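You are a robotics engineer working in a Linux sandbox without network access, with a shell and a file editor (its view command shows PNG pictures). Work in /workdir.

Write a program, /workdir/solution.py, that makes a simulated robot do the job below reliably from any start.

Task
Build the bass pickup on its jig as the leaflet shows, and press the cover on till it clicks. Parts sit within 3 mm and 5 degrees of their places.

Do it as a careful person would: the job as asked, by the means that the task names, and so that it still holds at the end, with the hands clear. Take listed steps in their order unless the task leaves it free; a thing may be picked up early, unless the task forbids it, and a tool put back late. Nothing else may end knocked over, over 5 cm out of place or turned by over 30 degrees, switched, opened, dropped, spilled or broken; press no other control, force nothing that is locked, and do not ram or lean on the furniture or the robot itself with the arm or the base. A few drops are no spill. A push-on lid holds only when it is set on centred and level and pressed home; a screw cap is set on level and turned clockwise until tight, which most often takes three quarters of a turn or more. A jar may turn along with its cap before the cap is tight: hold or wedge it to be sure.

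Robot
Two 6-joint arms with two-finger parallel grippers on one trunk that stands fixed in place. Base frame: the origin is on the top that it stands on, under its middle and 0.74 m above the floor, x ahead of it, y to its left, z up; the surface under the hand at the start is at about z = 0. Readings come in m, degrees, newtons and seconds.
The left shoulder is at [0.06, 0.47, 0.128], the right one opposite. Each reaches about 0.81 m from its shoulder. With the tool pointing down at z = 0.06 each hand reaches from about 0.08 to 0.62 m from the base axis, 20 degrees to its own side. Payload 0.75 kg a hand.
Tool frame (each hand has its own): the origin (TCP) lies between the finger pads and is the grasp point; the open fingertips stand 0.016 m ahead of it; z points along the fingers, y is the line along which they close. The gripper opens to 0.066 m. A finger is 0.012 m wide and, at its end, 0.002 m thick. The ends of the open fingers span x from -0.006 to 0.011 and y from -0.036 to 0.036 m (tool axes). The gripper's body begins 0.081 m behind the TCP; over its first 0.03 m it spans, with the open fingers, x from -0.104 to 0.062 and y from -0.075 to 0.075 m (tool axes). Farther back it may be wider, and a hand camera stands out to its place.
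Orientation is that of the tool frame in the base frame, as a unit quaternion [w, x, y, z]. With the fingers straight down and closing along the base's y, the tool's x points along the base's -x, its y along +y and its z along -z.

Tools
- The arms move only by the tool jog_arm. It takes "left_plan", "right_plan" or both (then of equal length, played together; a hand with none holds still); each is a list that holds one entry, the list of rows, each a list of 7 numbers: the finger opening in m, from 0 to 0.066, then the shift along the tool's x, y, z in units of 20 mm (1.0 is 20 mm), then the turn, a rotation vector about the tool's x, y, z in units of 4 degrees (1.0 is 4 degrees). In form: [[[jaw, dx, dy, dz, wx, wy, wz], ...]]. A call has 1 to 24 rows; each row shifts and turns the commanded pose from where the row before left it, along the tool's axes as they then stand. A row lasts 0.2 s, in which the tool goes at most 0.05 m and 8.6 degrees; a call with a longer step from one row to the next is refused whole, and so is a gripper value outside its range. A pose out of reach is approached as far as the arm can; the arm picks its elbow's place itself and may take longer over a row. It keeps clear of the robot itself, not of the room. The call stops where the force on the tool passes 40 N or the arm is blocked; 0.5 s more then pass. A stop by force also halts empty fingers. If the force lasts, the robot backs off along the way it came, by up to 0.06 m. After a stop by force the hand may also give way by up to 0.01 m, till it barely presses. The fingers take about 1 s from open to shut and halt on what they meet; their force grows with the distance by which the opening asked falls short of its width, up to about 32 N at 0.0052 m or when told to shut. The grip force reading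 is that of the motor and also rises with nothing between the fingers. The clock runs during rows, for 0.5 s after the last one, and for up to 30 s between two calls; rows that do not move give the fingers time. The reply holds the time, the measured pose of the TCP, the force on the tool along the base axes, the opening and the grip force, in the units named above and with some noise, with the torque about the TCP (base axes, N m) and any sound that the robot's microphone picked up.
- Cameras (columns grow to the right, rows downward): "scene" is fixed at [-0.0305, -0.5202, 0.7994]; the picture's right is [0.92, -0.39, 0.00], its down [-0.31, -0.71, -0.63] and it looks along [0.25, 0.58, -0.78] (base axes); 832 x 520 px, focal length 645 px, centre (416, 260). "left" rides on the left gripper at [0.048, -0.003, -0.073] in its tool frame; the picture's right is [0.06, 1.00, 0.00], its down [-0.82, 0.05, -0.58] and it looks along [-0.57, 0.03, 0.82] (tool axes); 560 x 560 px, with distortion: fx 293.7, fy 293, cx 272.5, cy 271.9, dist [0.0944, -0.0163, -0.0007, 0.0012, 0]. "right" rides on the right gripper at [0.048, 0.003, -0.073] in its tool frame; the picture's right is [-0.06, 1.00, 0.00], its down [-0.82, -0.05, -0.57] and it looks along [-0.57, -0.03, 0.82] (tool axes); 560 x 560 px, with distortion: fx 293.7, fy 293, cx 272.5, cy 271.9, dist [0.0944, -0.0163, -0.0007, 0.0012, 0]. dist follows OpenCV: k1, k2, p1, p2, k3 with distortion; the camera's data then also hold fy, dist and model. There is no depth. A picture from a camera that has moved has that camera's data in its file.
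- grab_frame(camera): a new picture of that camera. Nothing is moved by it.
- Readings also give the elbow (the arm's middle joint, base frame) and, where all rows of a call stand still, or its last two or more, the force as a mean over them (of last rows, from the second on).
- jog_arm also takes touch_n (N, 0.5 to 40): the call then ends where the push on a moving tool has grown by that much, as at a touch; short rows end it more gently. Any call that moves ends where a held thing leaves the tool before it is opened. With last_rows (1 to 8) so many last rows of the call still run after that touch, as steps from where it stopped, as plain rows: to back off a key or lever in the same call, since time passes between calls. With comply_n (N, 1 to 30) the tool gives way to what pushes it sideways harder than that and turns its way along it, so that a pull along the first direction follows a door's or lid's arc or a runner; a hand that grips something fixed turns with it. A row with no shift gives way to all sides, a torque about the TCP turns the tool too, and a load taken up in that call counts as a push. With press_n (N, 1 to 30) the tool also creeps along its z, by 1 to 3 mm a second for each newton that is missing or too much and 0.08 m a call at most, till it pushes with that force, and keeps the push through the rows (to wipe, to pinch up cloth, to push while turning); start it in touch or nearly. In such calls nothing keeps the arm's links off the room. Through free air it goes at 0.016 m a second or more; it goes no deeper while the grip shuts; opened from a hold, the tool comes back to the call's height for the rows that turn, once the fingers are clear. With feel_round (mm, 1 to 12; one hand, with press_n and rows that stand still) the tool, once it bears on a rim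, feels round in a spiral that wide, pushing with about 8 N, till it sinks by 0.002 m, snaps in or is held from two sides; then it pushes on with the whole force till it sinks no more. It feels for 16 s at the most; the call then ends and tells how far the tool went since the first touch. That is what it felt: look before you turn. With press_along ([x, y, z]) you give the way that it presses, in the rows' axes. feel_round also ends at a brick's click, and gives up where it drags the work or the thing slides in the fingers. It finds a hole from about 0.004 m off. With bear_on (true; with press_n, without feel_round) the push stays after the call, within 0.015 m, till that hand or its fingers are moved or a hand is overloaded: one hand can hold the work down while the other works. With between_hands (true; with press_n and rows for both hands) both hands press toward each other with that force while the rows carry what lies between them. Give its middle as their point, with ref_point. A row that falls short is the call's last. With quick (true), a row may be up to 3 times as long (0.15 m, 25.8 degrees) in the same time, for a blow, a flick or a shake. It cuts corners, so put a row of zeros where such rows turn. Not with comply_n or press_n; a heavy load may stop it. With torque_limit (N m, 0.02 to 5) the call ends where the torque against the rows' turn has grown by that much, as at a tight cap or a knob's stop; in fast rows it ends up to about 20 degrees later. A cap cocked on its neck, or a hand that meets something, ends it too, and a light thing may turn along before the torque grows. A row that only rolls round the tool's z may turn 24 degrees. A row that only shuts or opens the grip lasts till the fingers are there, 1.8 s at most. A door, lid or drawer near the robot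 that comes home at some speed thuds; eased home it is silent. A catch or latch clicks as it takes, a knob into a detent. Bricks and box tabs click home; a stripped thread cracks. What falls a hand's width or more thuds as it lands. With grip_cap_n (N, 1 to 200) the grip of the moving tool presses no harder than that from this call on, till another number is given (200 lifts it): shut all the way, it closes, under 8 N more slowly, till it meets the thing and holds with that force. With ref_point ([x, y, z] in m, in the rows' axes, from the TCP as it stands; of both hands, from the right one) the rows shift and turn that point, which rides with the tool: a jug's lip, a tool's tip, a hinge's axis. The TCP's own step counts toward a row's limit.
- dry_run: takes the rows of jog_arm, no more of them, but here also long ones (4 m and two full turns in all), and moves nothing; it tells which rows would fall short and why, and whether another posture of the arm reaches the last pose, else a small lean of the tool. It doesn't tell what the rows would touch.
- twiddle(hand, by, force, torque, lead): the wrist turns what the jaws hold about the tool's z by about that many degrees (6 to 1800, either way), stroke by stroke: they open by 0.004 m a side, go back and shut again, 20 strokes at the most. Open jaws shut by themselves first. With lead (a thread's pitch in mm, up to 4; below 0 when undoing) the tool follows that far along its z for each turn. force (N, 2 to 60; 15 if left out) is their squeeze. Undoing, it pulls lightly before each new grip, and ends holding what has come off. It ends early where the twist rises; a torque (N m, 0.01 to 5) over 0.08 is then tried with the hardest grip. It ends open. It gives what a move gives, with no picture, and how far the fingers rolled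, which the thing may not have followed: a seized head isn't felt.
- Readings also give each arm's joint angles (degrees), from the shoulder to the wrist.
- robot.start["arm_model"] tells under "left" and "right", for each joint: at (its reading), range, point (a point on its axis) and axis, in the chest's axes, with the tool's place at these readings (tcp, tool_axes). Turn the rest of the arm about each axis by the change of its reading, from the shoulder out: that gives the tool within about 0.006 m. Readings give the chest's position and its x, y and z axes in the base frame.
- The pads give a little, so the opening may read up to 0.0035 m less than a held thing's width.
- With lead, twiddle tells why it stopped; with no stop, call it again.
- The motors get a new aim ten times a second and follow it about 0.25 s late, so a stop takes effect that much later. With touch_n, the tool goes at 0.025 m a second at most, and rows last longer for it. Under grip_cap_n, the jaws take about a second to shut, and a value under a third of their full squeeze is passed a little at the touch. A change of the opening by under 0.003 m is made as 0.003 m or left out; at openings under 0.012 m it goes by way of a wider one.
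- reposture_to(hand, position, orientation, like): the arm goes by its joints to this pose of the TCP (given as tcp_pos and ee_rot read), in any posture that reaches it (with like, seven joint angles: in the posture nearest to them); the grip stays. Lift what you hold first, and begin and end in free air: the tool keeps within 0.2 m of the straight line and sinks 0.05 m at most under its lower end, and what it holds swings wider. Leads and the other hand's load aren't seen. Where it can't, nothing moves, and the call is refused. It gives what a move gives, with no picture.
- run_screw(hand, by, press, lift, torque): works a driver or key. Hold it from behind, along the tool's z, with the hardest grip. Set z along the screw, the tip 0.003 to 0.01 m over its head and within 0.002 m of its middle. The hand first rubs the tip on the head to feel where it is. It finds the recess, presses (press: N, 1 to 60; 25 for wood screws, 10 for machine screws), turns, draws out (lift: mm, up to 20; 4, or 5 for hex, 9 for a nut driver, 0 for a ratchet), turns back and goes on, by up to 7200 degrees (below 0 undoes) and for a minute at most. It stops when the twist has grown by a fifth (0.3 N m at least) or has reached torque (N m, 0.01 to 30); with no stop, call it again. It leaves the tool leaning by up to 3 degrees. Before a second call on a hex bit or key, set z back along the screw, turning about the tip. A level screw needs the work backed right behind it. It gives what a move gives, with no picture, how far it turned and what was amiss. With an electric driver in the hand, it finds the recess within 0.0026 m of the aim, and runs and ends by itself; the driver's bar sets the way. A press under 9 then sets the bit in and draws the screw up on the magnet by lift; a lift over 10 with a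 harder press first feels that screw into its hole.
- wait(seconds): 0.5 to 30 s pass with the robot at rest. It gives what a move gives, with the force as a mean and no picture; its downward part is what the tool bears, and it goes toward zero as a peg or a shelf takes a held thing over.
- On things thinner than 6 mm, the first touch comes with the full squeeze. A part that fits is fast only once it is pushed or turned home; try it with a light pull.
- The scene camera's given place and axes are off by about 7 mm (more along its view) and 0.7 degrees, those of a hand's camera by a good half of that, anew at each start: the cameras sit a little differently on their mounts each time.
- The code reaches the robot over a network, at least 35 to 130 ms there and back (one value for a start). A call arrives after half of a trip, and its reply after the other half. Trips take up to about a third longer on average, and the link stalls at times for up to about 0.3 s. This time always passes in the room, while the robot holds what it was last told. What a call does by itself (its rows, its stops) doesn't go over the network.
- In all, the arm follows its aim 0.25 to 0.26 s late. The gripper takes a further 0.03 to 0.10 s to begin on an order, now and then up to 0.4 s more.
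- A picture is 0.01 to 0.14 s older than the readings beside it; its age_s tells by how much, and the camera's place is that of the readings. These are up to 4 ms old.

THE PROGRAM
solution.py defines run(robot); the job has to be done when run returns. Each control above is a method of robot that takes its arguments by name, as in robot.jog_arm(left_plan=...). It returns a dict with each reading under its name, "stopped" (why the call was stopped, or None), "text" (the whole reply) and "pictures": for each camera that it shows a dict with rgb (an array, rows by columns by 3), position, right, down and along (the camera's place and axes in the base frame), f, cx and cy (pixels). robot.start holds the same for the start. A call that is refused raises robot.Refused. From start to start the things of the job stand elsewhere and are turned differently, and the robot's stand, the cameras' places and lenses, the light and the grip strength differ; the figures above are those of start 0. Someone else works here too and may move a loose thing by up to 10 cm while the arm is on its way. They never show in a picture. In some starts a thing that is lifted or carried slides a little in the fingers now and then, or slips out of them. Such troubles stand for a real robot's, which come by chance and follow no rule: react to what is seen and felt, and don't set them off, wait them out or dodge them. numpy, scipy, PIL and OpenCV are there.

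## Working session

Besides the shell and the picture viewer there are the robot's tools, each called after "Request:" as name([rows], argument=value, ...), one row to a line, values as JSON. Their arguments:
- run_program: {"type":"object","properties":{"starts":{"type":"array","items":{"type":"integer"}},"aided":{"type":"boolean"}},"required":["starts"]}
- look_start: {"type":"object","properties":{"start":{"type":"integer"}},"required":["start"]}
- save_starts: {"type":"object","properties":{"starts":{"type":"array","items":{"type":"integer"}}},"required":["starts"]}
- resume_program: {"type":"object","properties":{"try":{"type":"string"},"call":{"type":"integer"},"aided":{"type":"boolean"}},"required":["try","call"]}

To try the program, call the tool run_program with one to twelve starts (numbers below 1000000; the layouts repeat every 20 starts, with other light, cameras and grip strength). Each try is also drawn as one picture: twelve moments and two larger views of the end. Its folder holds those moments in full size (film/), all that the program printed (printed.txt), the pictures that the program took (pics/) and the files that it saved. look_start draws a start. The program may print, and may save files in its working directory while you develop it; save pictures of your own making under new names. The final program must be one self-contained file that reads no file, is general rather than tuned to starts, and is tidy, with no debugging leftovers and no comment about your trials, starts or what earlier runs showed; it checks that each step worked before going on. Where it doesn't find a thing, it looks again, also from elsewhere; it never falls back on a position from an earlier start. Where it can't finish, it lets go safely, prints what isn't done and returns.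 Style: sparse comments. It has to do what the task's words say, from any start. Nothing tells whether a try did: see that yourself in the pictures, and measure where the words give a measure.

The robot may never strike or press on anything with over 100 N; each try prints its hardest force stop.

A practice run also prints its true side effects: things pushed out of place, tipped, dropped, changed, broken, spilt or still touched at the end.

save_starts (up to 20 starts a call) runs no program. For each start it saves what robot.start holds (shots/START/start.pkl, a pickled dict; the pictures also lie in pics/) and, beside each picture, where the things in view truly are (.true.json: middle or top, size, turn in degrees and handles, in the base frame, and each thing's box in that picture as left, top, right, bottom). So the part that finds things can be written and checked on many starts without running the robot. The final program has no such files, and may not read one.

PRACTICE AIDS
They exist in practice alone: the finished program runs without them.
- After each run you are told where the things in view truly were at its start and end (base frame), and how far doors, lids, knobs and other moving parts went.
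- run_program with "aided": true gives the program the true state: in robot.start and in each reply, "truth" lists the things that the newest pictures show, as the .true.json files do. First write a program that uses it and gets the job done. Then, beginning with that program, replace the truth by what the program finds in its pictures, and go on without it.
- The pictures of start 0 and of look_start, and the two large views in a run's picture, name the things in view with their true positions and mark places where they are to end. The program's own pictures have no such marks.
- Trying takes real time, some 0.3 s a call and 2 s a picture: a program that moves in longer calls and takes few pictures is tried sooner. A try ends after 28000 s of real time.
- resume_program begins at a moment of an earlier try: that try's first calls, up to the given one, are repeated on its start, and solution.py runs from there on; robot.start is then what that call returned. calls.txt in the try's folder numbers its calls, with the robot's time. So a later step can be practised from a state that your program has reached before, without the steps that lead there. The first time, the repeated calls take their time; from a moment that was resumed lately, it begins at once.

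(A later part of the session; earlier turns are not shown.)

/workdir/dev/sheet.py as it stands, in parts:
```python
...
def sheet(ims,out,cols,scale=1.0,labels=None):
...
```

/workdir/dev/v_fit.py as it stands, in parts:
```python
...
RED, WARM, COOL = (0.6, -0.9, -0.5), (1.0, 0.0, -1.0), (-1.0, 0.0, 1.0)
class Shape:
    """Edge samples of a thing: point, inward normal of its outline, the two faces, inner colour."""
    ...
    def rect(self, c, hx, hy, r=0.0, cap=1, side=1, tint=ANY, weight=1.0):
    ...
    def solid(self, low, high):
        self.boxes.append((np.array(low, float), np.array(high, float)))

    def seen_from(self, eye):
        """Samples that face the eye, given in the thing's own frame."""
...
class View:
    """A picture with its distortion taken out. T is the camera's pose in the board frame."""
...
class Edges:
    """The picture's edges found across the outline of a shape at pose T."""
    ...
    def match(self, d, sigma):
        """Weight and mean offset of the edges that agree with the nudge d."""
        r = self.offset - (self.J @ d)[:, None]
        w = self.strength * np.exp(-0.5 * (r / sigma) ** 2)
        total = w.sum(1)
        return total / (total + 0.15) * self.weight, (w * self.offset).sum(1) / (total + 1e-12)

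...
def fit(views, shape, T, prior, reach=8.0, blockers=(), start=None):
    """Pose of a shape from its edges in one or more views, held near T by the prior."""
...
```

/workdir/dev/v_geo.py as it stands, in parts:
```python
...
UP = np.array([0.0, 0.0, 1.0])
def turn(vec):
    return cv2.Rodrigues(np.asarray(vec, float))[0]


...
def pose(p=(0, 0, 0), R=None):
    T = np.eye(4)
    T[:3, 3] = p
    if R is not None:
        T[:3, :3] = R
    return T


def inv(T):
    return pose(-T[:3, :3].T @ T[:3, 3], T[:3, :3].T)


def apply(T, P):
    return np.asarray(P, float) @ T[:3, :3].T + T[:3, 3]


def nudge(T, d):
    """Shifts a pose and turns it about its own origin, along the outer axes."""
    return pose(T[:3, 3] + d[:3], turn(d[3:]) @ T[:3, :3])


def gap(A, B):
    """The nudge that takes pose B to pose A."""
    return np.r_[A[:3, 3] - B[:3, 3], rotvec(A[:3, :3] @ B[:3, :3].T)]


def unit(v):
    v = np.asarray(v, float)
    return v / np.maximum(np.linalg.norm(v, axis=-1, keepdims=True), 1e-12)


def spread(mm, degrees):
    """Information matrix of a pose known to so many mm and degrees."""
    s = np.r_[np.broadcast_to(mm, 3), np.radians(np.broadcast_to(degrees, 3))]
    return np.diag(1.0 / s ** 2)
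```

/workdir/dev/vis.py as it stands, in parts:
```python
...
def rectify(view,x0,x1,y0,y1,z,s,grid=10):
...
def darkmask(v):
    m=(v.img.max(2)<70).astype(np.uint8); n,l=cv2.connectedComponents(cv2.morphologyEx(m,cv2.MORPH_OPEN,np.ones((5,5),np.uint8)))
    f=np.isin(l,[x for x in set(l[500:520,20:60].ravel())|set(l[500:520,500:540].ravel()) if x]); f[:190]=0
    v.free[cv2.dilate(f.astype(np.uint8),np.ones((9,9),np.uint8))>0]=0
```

```bash
cd /workdir; cat dev/base1.py dev/kin0.py dev/sheet.py; cat shots/0/pics/000_scene.true.json | head -c 3000
```

```text
import numpy as np, pickle
from scipy.spatial.transform import Rotation as Rot
J6=[0,1,3,4,5,6]
def rv(w): return Rot.from_rotvec(w).as_matrix()
def qmat(q): return Rot.from_quat([q[1], q[2], q[3], q[0]]).as_matrix()
class Kin:
    def __init__(s,start,side):
        m=start['arm_model'][side]
        s.q0=np.radians(m['at'])[J6]; s.pt=np.array(m['point'])[J6]+start['chest position']; ax=np.array(m['axis'])[J6]
        s.ax=ax/np.linalg.norm(ax,axis=1)[:,None]
        u,_,v=np.linalg.svd(np.array(m['tool_axes']).T); s.R0=u@v; s.p0=np.array(m['tcp'])+start['chest position']
    def fk(s,q):
        R=np.eye(3); t=np.zeros(3); A=[];P=[]
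        for a,p,d in zip(s.ax,s.pt,q-s.q0):
            A.append(R@a); P.append(R@p+t)
            Q=rv(a*d); t=t+R@(p-Q@p); R=R@Q
        p=R@s.p0+t; A=np.array(A)
        return p,R@s.R0,np.vstack([np.cross(A,p-np.array(P)).T,A.T])
    def ik(s,p,R,q):
        for i in range(30):
            a,B,J=s.fk(q)
            e=np.r_[p-a,Rot.from_matrix(R@B.T).as_rotvec()]
            q=q+np.linalg.solve(J,e)
            if np.abs(e).max()<1e-8: break
        return q
DOWN = np.diag([-1.0, 1.0, -1.0])
def rz(d): return Rot.from_euler('z', d, degrees=True).as_matrix()
def ry(d): return Rot.from_euler('y', d, degrees=True).as_matrix()
def rx(d): return Rot.from_euler('x', d, degrees=True).as_matrix()
def logR(R): return Rot.from_matrix(R).as_rotvec()
class Arm:
    def __init__(s, robot, side):
        s.robot, s.side = robot, side
        s.K=Kin(robot.start,side); s.take(robot.start); s.jaw = 0.066
        s.cp,s.cR=s.p.copy(),s.R.copy(); s.log=[]; s.tag=''
    def take(s, r):
        s.r = r
        s.p = np.array(r[s.side + '_tcp_pos'], float); s.R = qmat(r[s.side + '_ee_rot'])
        s.qr=np.radians(r[s.side+'_joint angles'])[J6]
        s.q=s.K.ik(s.p,s.R,s.qr)
        return r
    def rec(s,r):
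        s.take(r); s.log.append(dict(tag=s.tag,cp=s.cp.copy(),cR=s.cR.copy(),r={k:v for k,v in r.items() if k not in('truth','text','pictures')}))
        return r
    def path(s, poses, **k):
        rows=[]
        for p,R in poses:
            rows.append([float(x) for x in (s.jaw,*(s.cR.T@(p-s.cp)/0.02),*(np.degrees(logR(s.cR.T@R))/4))]); s.cp,s.cR=np.array(p),R
        for i in range(0,len(rows),24):
            r=s.rec(s.robot.jog_arm(**{s.side + '_plan': [rows[i:i+24]]}, **k))
            bad=[v for k_,v in r.items() if 'out of reach' in k_]
            if r['stopped'] or bad:
                print('STOP',s.side,s.tag,r['stopped'],bad); s.repost(s.p+[0,0,0.02],s.R); break
        return r
    def go(s,p,R,jaw=None,hold=0,step=0.03,**k):
        if jaw is not None: s.jaw=jaw
        p=np.array(p,float); w=logR(s.cR.T@R)
        n=int(max(1,np.ceil(np.linalg.norm(p-s.cp)/step),np.ceil(np.degrees(np.linalg.norm(w))/8)))
        return s.path([(s.cp+(p-s.cp)*t,s.cR@rv(w*t)) for t in list(np.arange(1,n+1)/n)+[1]*hold],**k)
    def qpath(s,qs,**k): return s.path([s.K.fk(q)[:2] for q in qs],**k)
    def repost(s,p,R):
        x=Rot.from_matrix(R).as_quat(); s.cp,s.cR=np.array(p,float),R
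        return s.rec(s.robot.reposture_to(hand=s.side,position=[float(v) for v in p],orientation=[float(v) for v in (x[3],x[0],x[1],x[2])]))
    def pic(s,cam=None):
        cam=cam or s.side
        g=s.robot.grab_frame(camera=cam); s.log.append(dict(s.log[-1],pic=g['pictures'][cam],cam=cam,truth=g.get('truth'))); return g['pictures'][cam]
def run(robot):
    L, R = Arm(robot, 'left'), Arm(robot, 'right')
    try: main(robot,L,R)
    finally: pickle.dump(dict(left=L.log,right=R.log,start=robot.start),open('log.pkl','wb'))
import numpy as np, pickle
from scipy.spatial.transform import Rotation as Rot
J6=[0,1,3,4,5,6]
def rv(w): return Rot.from_rotvec(w).as_matrix()
def qmat(q): return Rot.from_quat([q[1], q[2], q[3], q[0]]).as_matrix()
class Kin:
    def __init__(s,start,side):
        m=start['arm_model'][side]
        s.q0=np.radians(m['at'])[J6]; s.pt=np.array(m['point'])[J6]+start['chest position']; ax=np.array(m['axis'])[J6]
        s.ax=ax/np.linalg.norm(ax,axis=1)[:,None]
        u,_,v=np.linalg.svd(np.array(m['tool_axes']).T); s.R0=u@v; s.p0=np.array(m['tcp'])+start['chest position']
    def fk(s,q):
        R=np.eye(3); t=np.zeros(3); A=[];P=[]
        for a,p,d in zip(s.ax,s.pt,q-s.q0):
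            A.append(R@a); P.append(R@p+t)
            Q=rv(a*d); t=t+R@(p-Q@p); R=R@Q
        p=R@s.p0+t; A=np.array(A)
        return p,R@s.R0,np.vstack([np.cross(A,p-np.array(P)).T,A.T])
    def ik(s,p,R,q):
        for i in range(30):
            a,B,J=s.fk(q)
            e=np.r_[p-a,Rot.from_matrix(R@B.T).as_rotvec()]
            q=q+np.linalg.solve(J,e)
            if np.abs(e).max()<1e-8: break
        return q
import pickle,sys,numpy as np,cv2
def sheet(ims,out,cols,scale=1.0,labels=None):
    ims=[cv2.resize(i,None,fx=scale,fy=scale,interpolation=cv2.INTER_AREA if scale<1 else cv2.INTER_CUBIC) for i in ims]
    h=max(i.shape[0] for i in ims);w=max(i.shape[1] for i in ims)
    W=np.zeros((h*((len(ims)+cols-1)//cols),w*cols,3),np.uint8)
    for k,i in enumerate(ims):
        i=i.copy(); cv2.putText(i,str(labels[k] if labels else k),(3,14),0,.5,(255,0,255),1,cv2.LINE_AA)
        W[(k//cols)*h:(k//cols)*h+i.shape[0],(k%cols)*w:(k%cols)*w+i.shape[1]]=i
    cv2.imwrite(out,W[...,::-1])
{"time_s": 0.0, "things": [{"name": "pickup baseplate", "centre": [0.206, 0.21, 0.027], "size": [0.112, 0.045, 0.013], "yaw": -90.0, "tilt": 0, "foot_top_z": [0.021, 0.034], "box": [349, 180, 392, 226]}, {"name": "bar magnet", "centre": [0.281, 0.21, 0.023], "size": [0.068, 0.011, 0.005], "yaw": -90.0, "tilt": 0, "foot_top_z": [0.021, 0.026], "box": [401, 176, 422, 205]}, {"name": "pickup coil", "centre": [0.376, -0.058, 0.019], "size": [0.084, 0.022, 0.012], "yaw": 179.0, "tilt": 0, "foot_top_z": [0.013, 0.025], "box": [510, 283, 535, 303]}, {"name": "pickup coil", "centre": [0.378, 0.072, 0.019], "size": [0.084, 0.022, 0.012], "yaw": 77.0, "tilt": 0, "foot_top_z": [0.013, 0.025], "box": [487, 210, 511, 253]}, {"name": "pole piece", "centre": [0.122, -0.152, 0.01], "size": [0.01, 0.01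, 0.02], "yaw": -111.0, "tilt": 0, "foot_top_z": [0.0, 0.02], "box": [401, 399, 409, 411]}, {"name": "pole piece", "centre": [0.163, -0.157, 0.023], "size": [0.01, 0.01, 0.02], "yaw": 128.0, "tilt": 0, "foot_top_z": [0.013, 0.033], "box": [431, 387, 439, 399]}, {"name": "pole piece", "centre": [0.268, 0.121, 0.023], "size": [0.01, 0.01, 0.02], "yaw": -24.0, "tilt": 0, "foot_top_z": [0.013, 0.033], "box": [422, 222, 428, 234]}, {"name": "pole piece", "centre": [0.151, -0.263, 0.01], "size": [0.01, 0.01, 0.02], "yaw": 145.0, "tilt": 0, "foot_top_z": [0.0, 0.02], "box": [456, 466, 464, 479]}, {"name": "pole piece", "centre": [0.141, 0.128, 0.01], "size": [0.01, 0.01, 0.02], "yaw": -85.0, "tilt": 0, "foot_top_z": [0.0, 0.02], "box": [347, 247, 353, 259]}, {"name": "pole piece", "centre": [0.137, -0.205, 0.01], "size": [0.01, 0.01, 0.02], "yaw": -171.0, "tilt": 0, "foot_top_z": [0.0, 0.02], "box": [427, 429, 435, 442]}, {"name": "pole piece", "centre": [0.277, -0.137, 0.023], "size": [0.01, 0.01, 0.02], "yaw": 17.0, "tilt": 0, "foot_top_z": [0.013, 0.033]}, {"name": "pole piece", "centre": [0.144, -0.237, 0.01], "size": [0.01, 0.01, 0.02], "yaw": 33.0, "tilt": 0, "foot_top_z": [0.0, 0.02], "box": [442, 449, 450, 462]}, {"name": "pickup cover", "centre": [0.345, -0.233, 0.023], "size": [0.093, 0.051, 0.019], "yaw": -2.0, "tilt": 0, "foot_top_z": [0.013, 0.032]}, {"name": "pickup jig", "centre": [0.251, 0.005, 0.026], "size": [0.15, 0.09, 0.025], "yaw": -90.0, "tilt": 0, "foot_top_z": [0.013, 0.038], "box": [399, 238, 494, 335]}, {"name": "pickup work board", "centre": [0.276, 0.005, 0.011], "size": [0.56, 0.23, 0.021], "yaw": -90.0, "tilt": 0, "foot_top_z": [0.0, 0.021], "box": [332, 152, 627, 480]}, {"name": "bass pickup leaflet", "centre": [0.537, 0.02, 0.133], "size": [0.42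, 0.193, 0.265], "yaw": -89.0, "tilt": 0, "foot_top_z": [0.0, 0.265], "box": [487, 17, 787, 352]}]}
```

```bash
cd /workdir; ls start0/pics; cd dev; python - <<'E'
from vis import *
d=pickle.load(open('../runs/008_start0/log.pkl','rb'))
E=[e for s in('left','right') for e in d[s] if 'pic' in e]
sheet([E[i]['pic']['rgb'] for i in (7,8,9,10,11,12,13,14,15)],'a.png',3,0.9,labels=[7,8,9,10,11,12,13,14,15])
E
```

```text
000_left.json
000_left.png
000_right.json
000_right.png
000_scene.json
000_scene.png
```

View /workdir/start0/pics/000_scene.png

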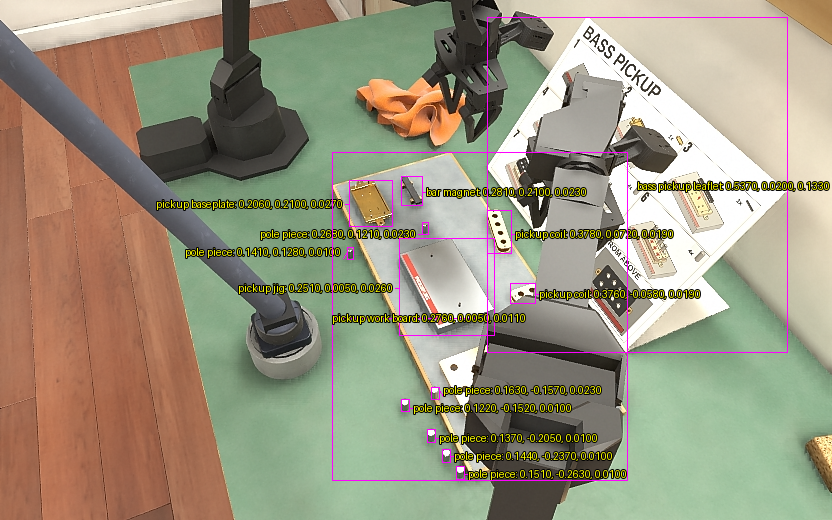

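View /workdir/dev/a.png

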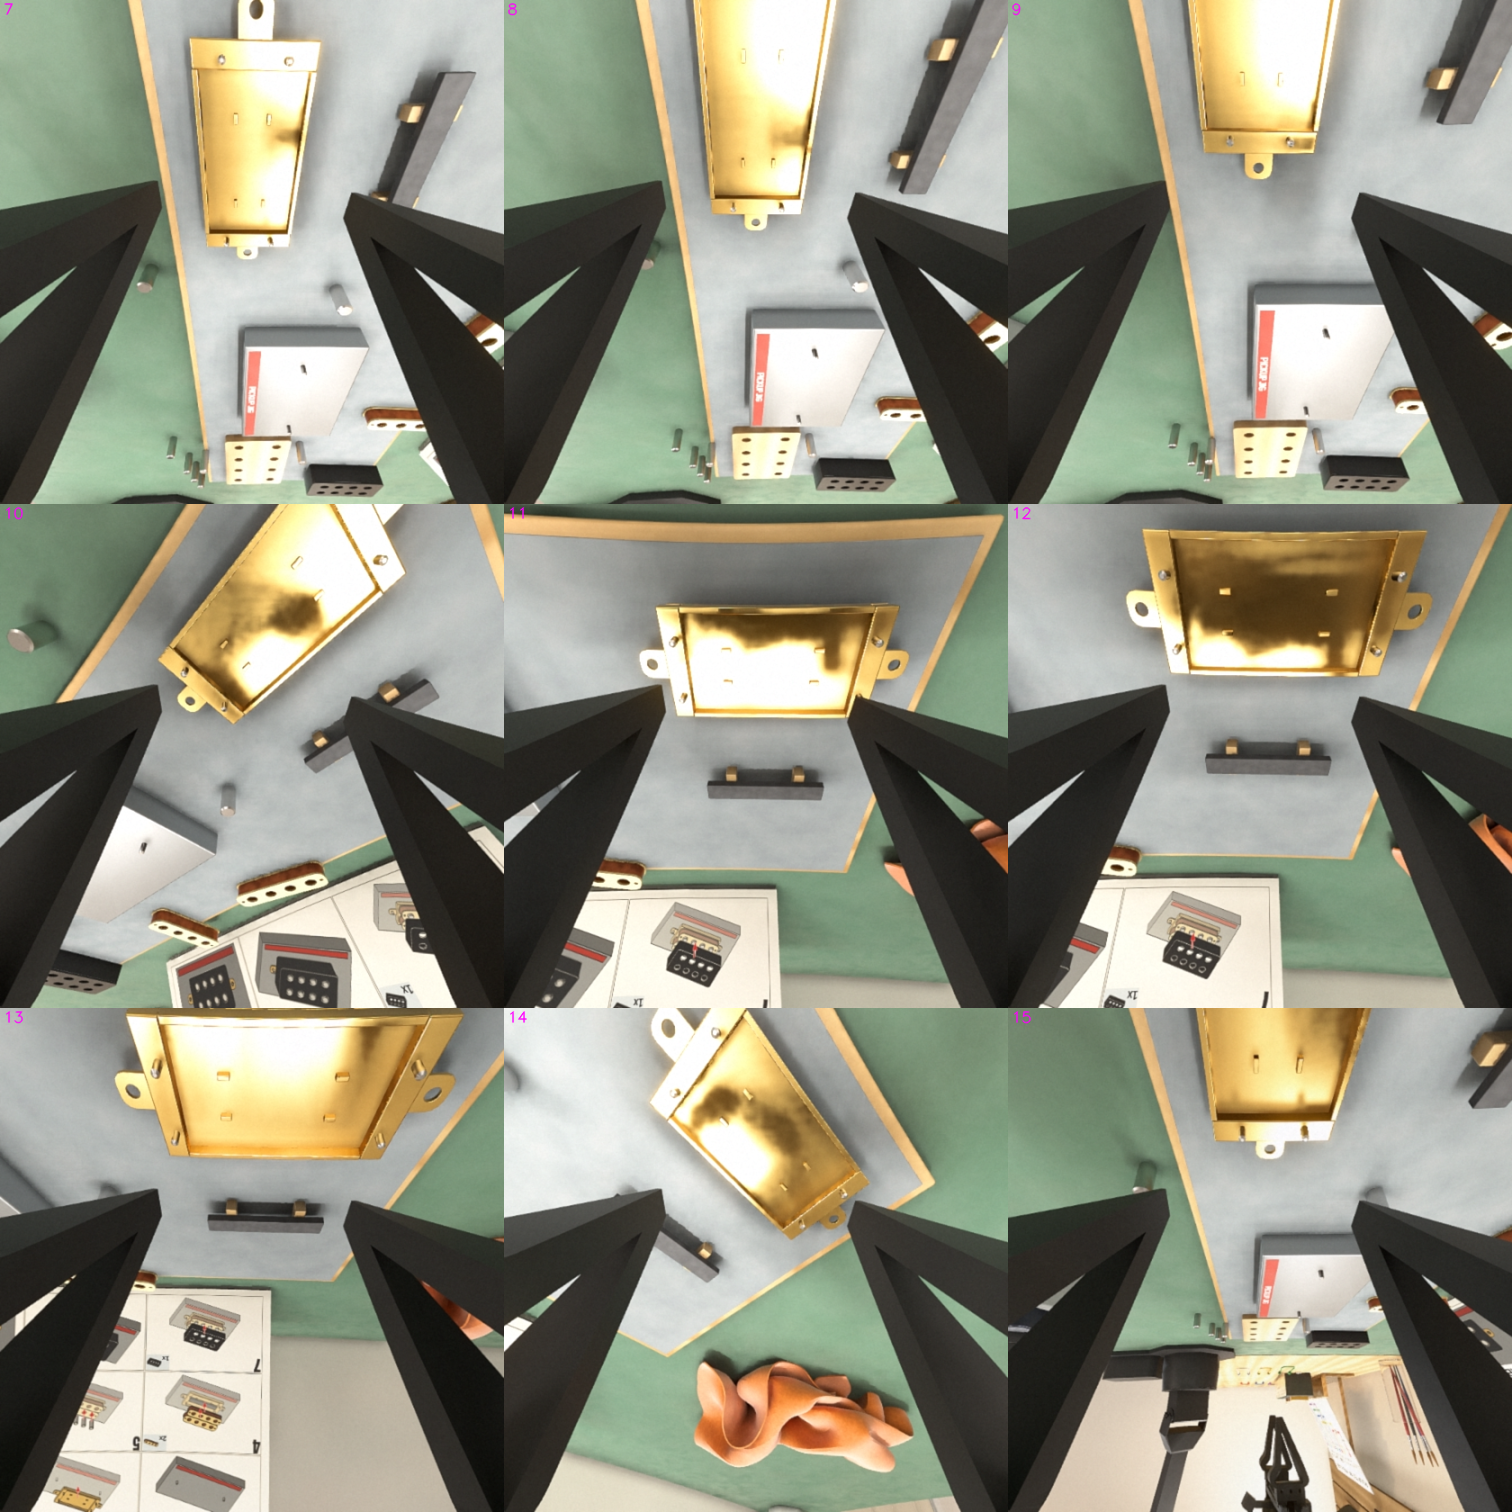

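```bash
cd /workdir/dev; python - <<'E'
from vis import *
d=pickle.load(open('../runs/008_start0/log.pkl','rb'))
E=[e for s in('left','right') for e in d[s] if 'pic' in e]
I=(16,18,21,22,24,26,28,29,31,32,40,41,43,45,48,53)
sheet([E[i]['pic']['rgb'] for i in I],'a.png',4,0.7,labels=I)
E
```

```text
(no output)
```

View /workdir/dev/a.png

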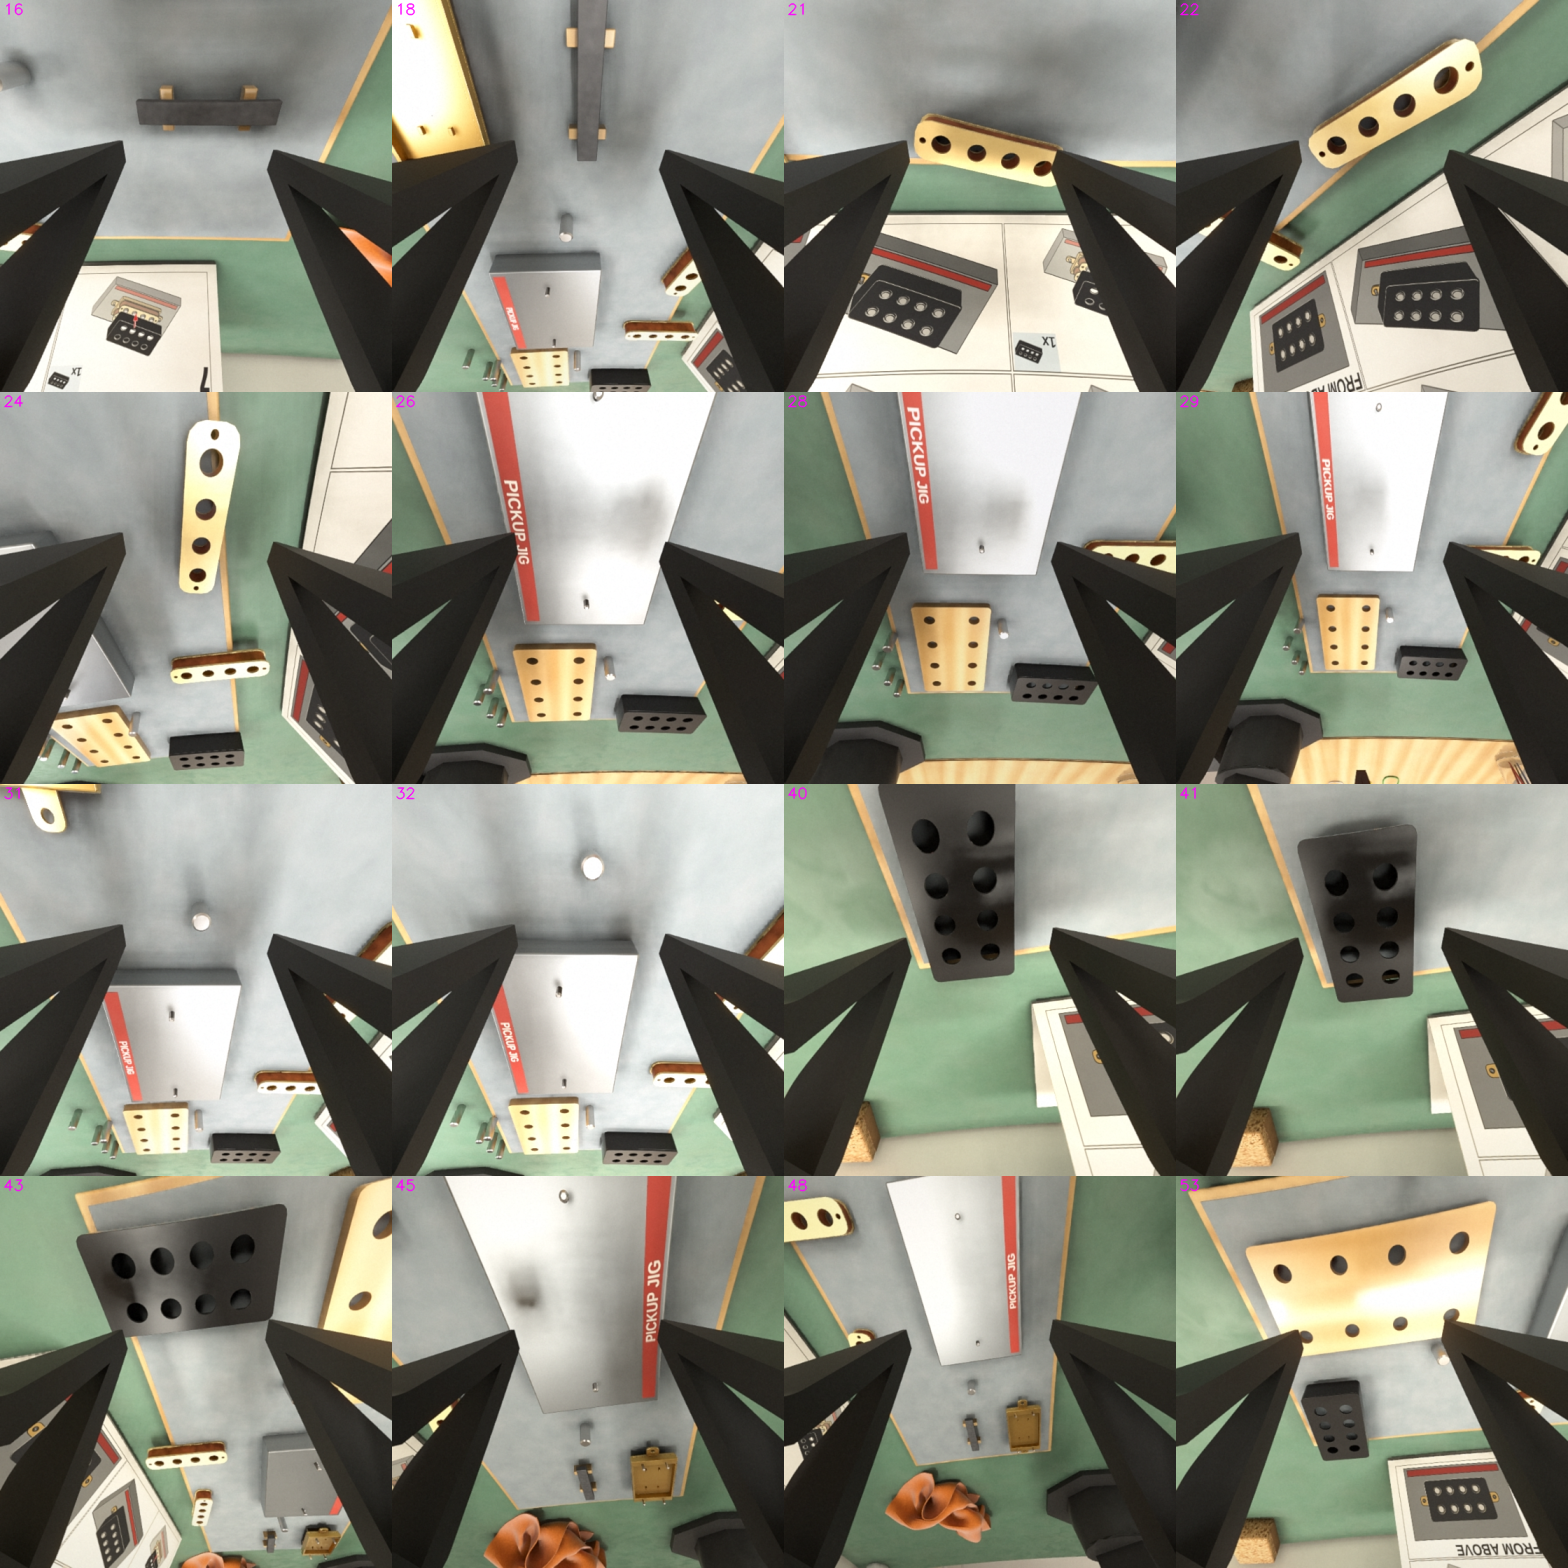

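```bash
cd /workdir/dev; python - <<'E'
from vis import *
d=pickle.load(open('../runs/008_start0/log.pkl','rb'))
E=[e for s in('left','right') for e in d[s] if 'pic' in e]
def crop(i,x,y,w=130,h=130): return E[i]['pic']['rgb'][y:y+h,x:x+w]
sheet([crop(13,120,20,160,160),crop(13,340,20,160,160),crop(12,125,25,160,160),crop(15,205,30,160,160),crop(14,150,0,160,160),crop(7,200,0,160,160)],'a.png',3,3.3)
E
```

```text
(no output)
```

View /workdir/dev/a.png

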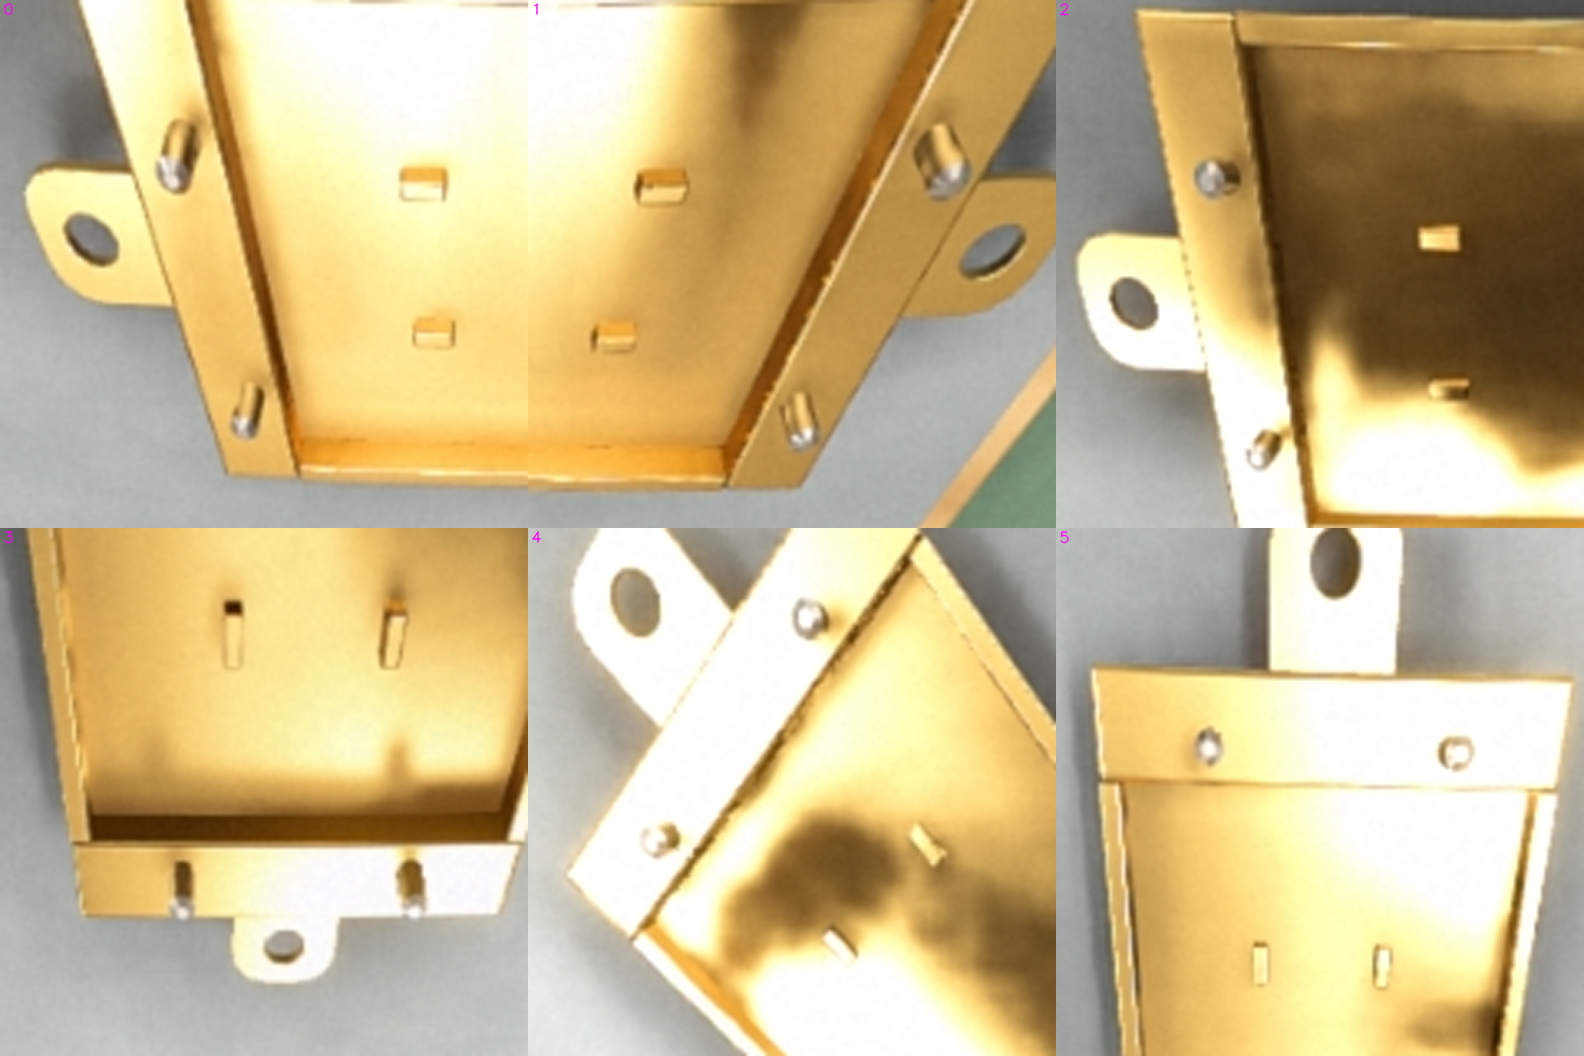

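```bash
cd /workdir/dev; cat > ba.py <<'E'
from vis import *
def load(run='008_start0'):
    d=pickle.load(open('../runs/%s/log.pkl'%run,'rb'))
    return [dict(e,side=s) for s in('left','right') for e in d[s] if 'pic' in e],d['start']
class Obj:
    def __init__(s,make,par,T,free=(),fixed=(),views=None):
        s.make,s.par,s.T,s.free,s.fixed,s.views=make,dict(par),T,list(free),fixed,views; s.shape=make(**s.par)
    def names(s): return [k for k in s.par if k not in s.fixed]
def bundle(V,objs,reach,sigma,iters=3,camprior=spread(10,3),fixcam=False,verbose=False):
    ids=list(V)
    for it in range(iters):
        n=6*len(ids); off=[]
        for o in objs: off.append(n); n+=len(o.free)+len(o.names())
        rows=[]
        for o,k in zip(objs,off):
            o.shape=o.make(**o.par)
            alt=[o.make(**dict(o.par,**{m:o.par[m]+1e-4})) for m in o.names()]
            for a,i in enumerate(ids):
                if o.views is not None and i not in o.views: continue
                v=V[i]; e=Edges(v,o.shape,o.T,reach,[(p.shape,p.T) for p in objs if p is not o])
                if not e.count: continue
                eye=apply(inv(o.T),v.T[:3,3])
                base=o.shape.seen_from(eye)[:,:3]
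                sel=np.array([np.argmin(np.abs(base-p).sum(1)) for p in e.local])
                g=e.J[:,:3]; P=apply(o.T,e.local)
                cols=[-g,-np.cross(P-v.T[:3,3],g),e.J[:,o.free]]
                for s2,m in zip(alt,o.names()):
                    b2=s2.seen_from(eye)[:,:3]
                    dP=(b2-base)[sel]/1e-4 if b2.shape==base.shape else np.zeros((len(sel),3))
                    dP[np.abs(dP).max(1)>20]=0
                    cols.append(((dP@o.T[:3,:3].T)*g).sum(1)[:,None])
                idx=np.r_[6*a+np.arange(6),k+np.arange(len(o.free)+len(o.names()))]
                rows.append((e,np.hstack(cols),idx))
        x=np.zeros(n); P0=np.eye(n)*0.05
        for a in range(len(ids)): P0[6*a:6*a+6,6*a:6*a+6]=camprior*(1e8 if fixcam else 1)
        for sg in np.geomspace(max(reach*.5,sigma),sigma,5):
            H=P0.copy(); b=np.zeros(n)
            for e,J,idx in rows:
                J0=e.J; e.J=J; w,o_=e.match(x[idx],sg); e.J=J0
                Jw=J*(w/(2*sg**2))[:,None]; H[np.ix_(idx,idx)]+=Jw.T@J; b[idx]+=Jw.T@o_
            x=np.linalg.solve(H,b)
        C=np.sqrt(np.diag(np.linalg.inv(H)))
        for a,i in enumerate(ids): V[i].T=nudge(V[i].T,x[6*a:6*a+6])
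        for o,k in zip(objs,off):
            d=np.zeros(6); d[o.free]=x[k:k+len(o.free)]; o.T=nudge(o.T,d); o.sd={}
            for j,m in enumerate(o.names()): o.par[m]+=x[k+len(o.free)+j]; o.sd[m]=C[k+len(o.free)+j]
            o.shape=o.make(**o.par)
def report(o):
    print(o.make.__name__,gap(o.T,pose())*[1,1,1,57.3,57.3,57.3],' '.join('%s=%.2f(%.2f)'%(k,v,o.sd.get(k,0)) for k,v in o.par.items()))
E
cat > g2.py <<'E'
from ba import *
E,start=load()
B=Shape(5.0)
B.rect((0,0,30),45,75); B.solid((-45,-75,13),(45,75,30))
B.rect((25,0,13),115,280,tint=WARM); B.rect((25,0,13),111,276,side=0,tint=COOL)
V={}
for i in (7,29,28,30,27):
    v=View(E[i]['pic']); darkmask(v); v.T=pose((-251,-5,0))@v.read
    f=fit(v,B,pose(),spread(15,4),30); v.T=inv(f.T)@v.T; V[i]=v; print(i,f.score, gap(pose(),inv(pose((-251,-5,0))@v.read)@v.T)*[1,1,1,57,57,57])
sheet([rectify(V[i],-100,150,-290,100,z,2.2) for i,z in((29,30),(29,21))],'a.png',1)
E
python g2.py
```

```text
7 0.5899995798299968 [ 3.01 -2.15 -4.55  0.81  0.24 -2.9 ]
29 0.6807221668084892 [ 4.13 -4.78 -7.43  0.87  0.07 -2.33]
28 0.6883391553074828 [ 4.28 -4.31 -7.87  0.93  0.12 -2.43]
30 0.40423593250337003 [14.55 15.65  1.41  4.54 -1.73  0.07]
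27 0.6780398337549963 [ 4.13 -3.79 -7.83  1.04  0.23 -2.49]
```

View /workdir/dev/a.png

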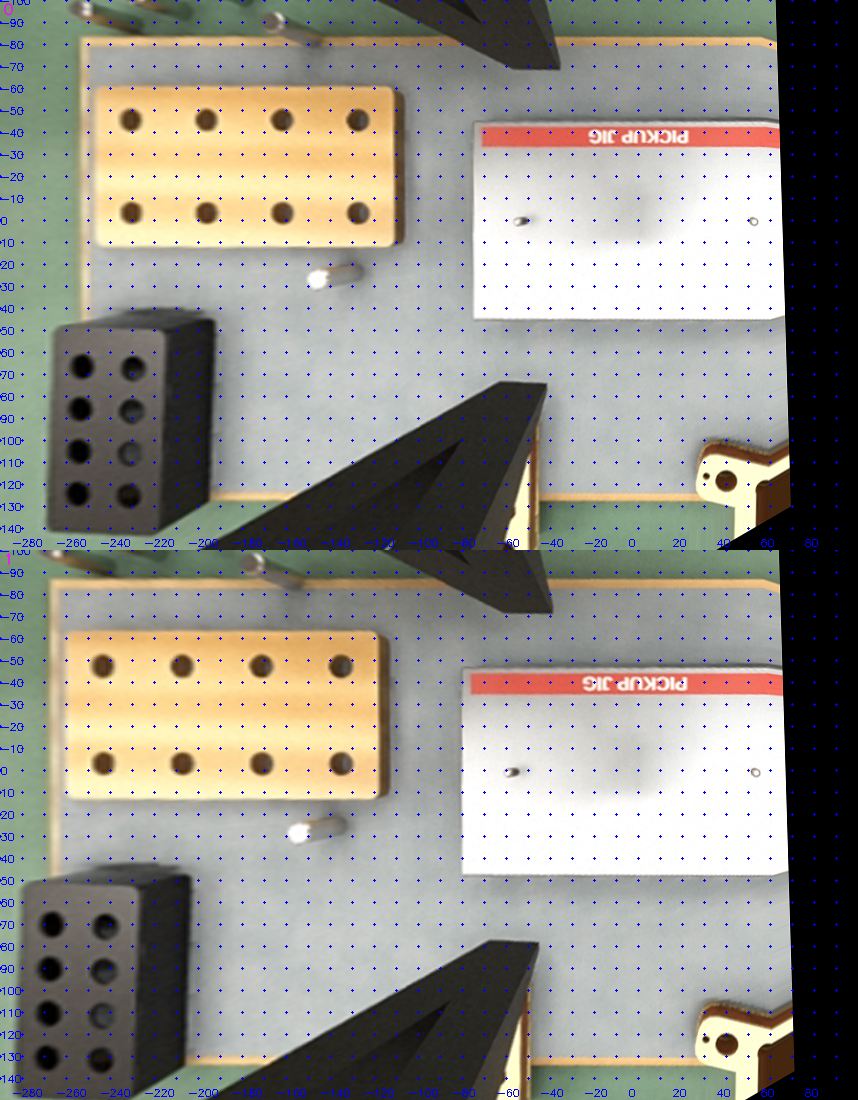

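```bash
cd /workdir/dev; python - <<'E'
import pickle,numpy as np
np.set_printoptions(suppress=True,linewidth=200,precision=5)
d=pickle.load(open('../runs/008_start0/log.pkl','rb'))
s=d['start']
print(s['arm_model']['left']); print(s['arm_model']['right'])
e=[e for e in d['left'] if 'pic' in e][10]
print({k:v for k,v in e['pic'].items() if k!='rgb'}); print(e['r'])
for i in (3,9,14):
    s=pickle.load(open('../shots/%d/start.pkl'%i,'rb')); print(s['chest position'],s['chest axes'],s['arm_model']['left']['point'][:2],s['arm_model']['right']['point'][:2])
E
```

```text
{'at': [51.66, 15.42, 0.0, 70.07, 0.03, 95.78, 51.41], 'range': [[-175.0, 175.0], [-104.0, 70.0], [0.0, 0.0], [2.0, 178.0], [-175.0, 175.0], [-105.0, 126.0], [-175.0, 175.0]], 'point': [[0.06, 0.47, -0.048], [0.06, 0.47, 0.0], [0.06, 0.47, 0.0], [0.1451, 0.3624, 0.2734], [0.2687, 0.206, 0.2891], [0.3306, 0.1278, 0.297], [0.3291, 0.1296, 0.1923]], 'axis': [[0.0, 0.0, -1.0], [0.7844, 0.6203, 0.0], [0.0, 0.0, 0.0], [0.7844, 0.6203, 0.0], [-0.6183, 0.782, -0.0787], [0.7844, 0.6202, -0.0005], [0.0141, -0.017, 0.9998]], 'slides': [False, False, False, False, False, False, False], 'tcp': [0.3278, 0.1312, 0.0973], 'tool_axes': [[-0.9999, 0.0036, 0.0133], [0.0038, 0.9998, 0.0169], [-0.0133, 0.017, -0.9998]]}
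{'at': [52.24, 17.26, 0.0, 67.45, -0.04, 96.57, 51.81], 'range': [[-175.0, 175.0], [-104.0, 70.0], [0.0, 0.0], [2.0, 178.0], [-175.0, 175.0], [-105.0, 126.0], [-175.0, 175.0]], 'point': [[0.06, -0.47, -0.048], [0.06, -0.47, 0.0], [0.06, -0.47, 0.0], [0.1493, -0.3547, 0.2689], [0.2712, -0.1972, 0.2873], [0.3322, -0.1185, 0.2965], [0.3308, -0.1204, 0.1918]], 'axis': [[0.0, 0.0, 1.0], [-0.7906, 0.6123, 0.0], [0.0, 0.0, 0.0], [-0.7906, 0.6123, 0.0], [0.6097, 0.7873, 0.0922], [-0.7906, 0.6123, -0.0006], [-0.0131, -0.018, -0.9998]], 'slides': [False, False, False, False, False, False, False], 'tcp': [0.3297, -0.1221, 0.0968], 'tool_axes': [[-0.9999, -0.0066, 0.0125], [-0.0068, 0.9998, -0.0179], [-0.0123, -0.018, -0.9998]]}
{'position': array([0.1822, 0.226 , 0.1476]), 'right': array([0.6664, 0.7455, 0.0013]), 'down': array([ 0.6129, -0.5489,  0.5684]), 'along': array([ 0.4245, -0.378 , -0.8227]), 'f': 293.7, 'cx': 272.5, 'cy': 271.9, 'fy': 293.0, 'dist': array([ 0.0944, -0.0163, -0.0007,  0.0012,  0.    ]), 'model': 'radial', 'age_s': 0.087}
{'stopped': None, 'time': 57.6, 'left_tcp_pos': [0.2194, 0.195, 0.0744], 'left_ee_rot': [-0.004, 0.384, 0.923, 0.003], 'left_force': [0.7, -1.0, 2.6], 'left_mean force': [-0.22, -0.45, 1.42], 'left_wrist_torque': [0.04, -0.01, -0.04], 'left_grip_width': 0.0655, 'left_grip_force': 0.1, 'left_joint angles': [59.9, 0.5, 0.0, 120.3, 0.1, 59.8, 14.6], 'left_elbow': [0.091, 0.4161, 0.4279], 'right_tcp_pos': [0.2454, -0.3008, 0.1449], 'right_ee_rot': [-0.009, -0.001, 1.0, -0.006], 'right_force': [-1.3, -2.4, -1.6], 'right_mean force': [-1.36, -1.77, -1.12], 'right_wrist_torque': [0.07, 0.0, 0.04], 'right_grip_width': 0.0655, 'right_grip_force': 0.0, 'right_joint angles': [42.3, -17.2, 0.0, 124.2, 0.2, 74.2, 42.1], 'right_elbow': [0.0372, -0.4912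, 0.4318], "left joints allow a turn about the tool's z of": [190.0, -160.0], 'chest position': [-0.0001, -0.0, 0.1279], 'chest axes': [[1.0, 0.0, 0.0], [0.0, 1.0, 0.0], [0.0, 0.0, 1.0]]}
[0.0, -0.0001, 0.1279] [[1.0, 0.0004, 0.0], [-0.0004, 1.0, 0.0], [0.0, 0.0, 1.0]] [[0.06, 0.47, -0.048], [0.06, 0.47, 0.0]] [[0.06, -0.47, -0.048], [0.06, -0.47, 0.0]]
[0.0001, -0.0002, 0.128] [[1.0, 0.0004, 0.0], [-0.0004, 1.0, 0.0], [0.0, 0.0, 1.0]] [[0.06, 0.47, -0.048], [0.06, 0.47, 0.0]] [[0.06, -0.47, -0.048], [0.06, -0.47, 0.0]]
[0.0001, -0.0002, 0.1279] [[1.0, 0.0004, 0.0], [-0.0004, 1.0, 0.0], [0.0, 0.0, 1.0]] [[0.06, 0.47, -0.048], [0.06, 0.47, 0.0]] [[0.06, -0.47, -0.048], [0.06, -0.47, 0.0]]
```

```bash
cd /workdir/dev; cat > v_kin.py <<'E'
from v_geo import *
# ---- kinematics


def swing(axis, a, b):
    """Angle about the axis that takes direction a to direction b."""
    return np.arctan2(axis @ np.cross(a, b), a @ b - (a @ axis) * (b @ axis))


class Chain:
    """Kinematics of one arm in the base frame."""

    def __init__(self, start, side):
        model = start["arm_model"][side]
        moving = [i for i, a in enumerate(model["axis"]) if np.any(a)]
        chest = np.array(start["chest position"])
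        self.moving, self.zero = moving, np.radians(model["at"])[moving]
        self.range = np.radians(model["range"])[moving]
        self.points = (np.array(model["point"])[moving] + chest) * 1000.0
        self.axes = unit(np.array(model["axis"])[moving])
        u, _, v = np.linalg.svd(np.array(model["tool_axes"]).T)
        self.tool = pose((np.array(model["tcp"]) + chest) * 1000.0, u @ v)
        self.shoulder = self.points[1]
        self.wrist = apply(inv(self.tool), self.points[4])

    def joints(self, q):
        """Tool pose, and each joint's axis and a point on it."""
        R, t, axes, points = np.eye(3), np.zeros(3), np.empty((6, 3)), np.empty((6, 3))
        for j, (a, p, d) in enumerate(zip(self.axes, self.points, q - self.zero)):
            axes[j], points[j] = R @ a, R @ p + t
            R = R @ turn(a * d)
            t = points[j] - R @ p
        return pose(t, R) @ self.tool, axes, points

    def forward(self, q):
        return self.joints(q)[0]

    def load(self, q):
        """Gravity's torque on each joint, up to a factor."""
        T, axes, points = self.joints(q)
        masses = ((points[2], 0.6, 2), (points[4], 0.5, 3), (apply(T, (0, 0, -105)), 0.7, 6))
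        torque = np.zeros(6)
        for at, mass, carried_by in masses:
            torque[:carried_by] -= mass * (np.cross(at - points, UP) * axes).sum(1)[:carried_by] / 1000.0
        return torque

    def solve(self, T, near):
        """Joint angles of a tool pose, elbow up, or None where it is out of reach."""
        a, p, d = self.axes, self.points, np.zeros(6)
        reach, upper, fore = apply(T, self.wrist) - p[1], p[2] - p[1], p[4] - p[2]
        bend = (reach @ reach - upper @ upper - fore @ fore) / (2 * np.linalg.norm(upper) * np.linalg.norm(fore))
        if abs(bend) > 0.995:
            return None
        now = swing(a[2], upper, fore)
        d[2] = np.sign(now) * np.arccos(bend) - now
        d[0] = swing(a[0], upper + fore, reach)
        R = turn(a[0] * d[0])
        d[1] = swing(a[1], upper + turn(a[2] * d[2]) @ fore, R.T @ reach)
        rest = (R @ turn(a[1] * d[1]) @ turn(a[2] * d[2])).T @ T[:3, :3] @ self.tool[:3, :3].T
        last, now = rest @ a[5], swing(a[4], a[3], a[5])
        d[4] = np.sign(now) * np.arccos(np.clip(a[3] @ last, -1, 1)) - now
        d[3] = swing(a[3], turn(a[4] * d[4]) @ a[5], last)
        rest = (turn(a[3] * d[3]) @ turn(a[4] * d[4])).T @ rest
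        d[5] = swing(a[5], a[4], rest @ a[4])
        q = near + (self.zero + d - near + np.pi) % (2 * np.pi) - np.pi
        got, axes, points = self.joints(q)
        return q + np.linalg.lstsq(twists(axes, points, got[:3, 3]), gap(T, got), rcond=1e-5)[0]


def twists(axes, points, at):
    return np.vstack([np.cross(axes, at - points).T, axes.T])
E
cat > g3.py <<'E'
from ba import *
from v_kin import *
import time
E,start=load()
def qm(q): return Rotation.from_quat([q[1],q[2],q[3],q[0]]).as_matrix()
d=pickle.load(open('../runs/008_start0/log.pkl','rb'))
for s in('left','right'):
    K=Chain(start,s); X=[];Y=[];M=[]
    for e in d[s]:
        r=e['r']; qr=np.radians(r[s+'_joint angles'])[K.moving]; T=pose(np.array(r[s+'_tcp_pos'])*1000,qm(r[s+'_ee_rot']))
        t=time.time(); q=K.solve(T,qr); t=time.time()-t
        assert np.abs(q-qr).max()<.01,(q-qr)
        if 'pic' in e:
            qc=K.solve(pose(e['cp']*1000,e['cR']),qr); X.append(K.load(q)); Y.append(np.degrees(q-qc))
            M.append(gap(inv(T)@View(e['pic']).read,pose()))
    X=np.array(X);Y=np.array(Y); print(t,np.abs(gap(K.forward(q),T)).max())
    for j in range(6):
        c=X[:,j]@Y[:,j]/(X[:,j]@X[:,j]+1e-9); print(j,'c',round(c,2),'load',X[:,j].min().round(3),X[:,j].max().round(3),'res',(Y[:,j]-c*X[:,j]).std().round(2),(Y[:,j]-c*X[:,j]).mean().round(2))
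    print(np.mean(M,0),np.std(M,0)*[1,1,1,57,57,57])
E
python g3.py
```

```text
0.0015041828155517578 1.1174330438734614e-07
0 c 0.0 load 0.0 0.0 res 0.27 0.05
1 c 0.63 load 0.283 0.78 res 0.42 -0.03
2 c 0.8 load 0.298 0.357 res 0.34 -0.0
3 c 6.86 load -0.012 0.022 res 0.17 -0.14
4 c -3.41 load -0.003 0.017 res 0.24 0.07
5 c -2234.93 load -0.0 0.0 res 0.37 0.09
[ 48.22  -3.42 -72.86  -0.49  -0.46   1.46] [0.88 1.39 0.27 0.1  0.08 0.06]
0.0009324550628662109 1.4595047672649741e-06
0 c 0.0 load 0.0 0.0 res 0.27 -0.07
1 c 1.61 load 0.281 0.801 res 0.5 0.01
2 c 0.12 load 0.298 0.357 res 0.52 -0.0
3 c 10.98 load -0.0 0.025 res 0.15 -0.04
4 c -34.79 load -0.004 0.012 res 0.33 0.08
5 c 509.31 load -0.0 0.0 res 0.24 -0.12
[ 47.75   2.66 -72.78  -0.47  -0.5    1.57] [0.19 0.17 0.16 0.05 0.07 0.04]
```

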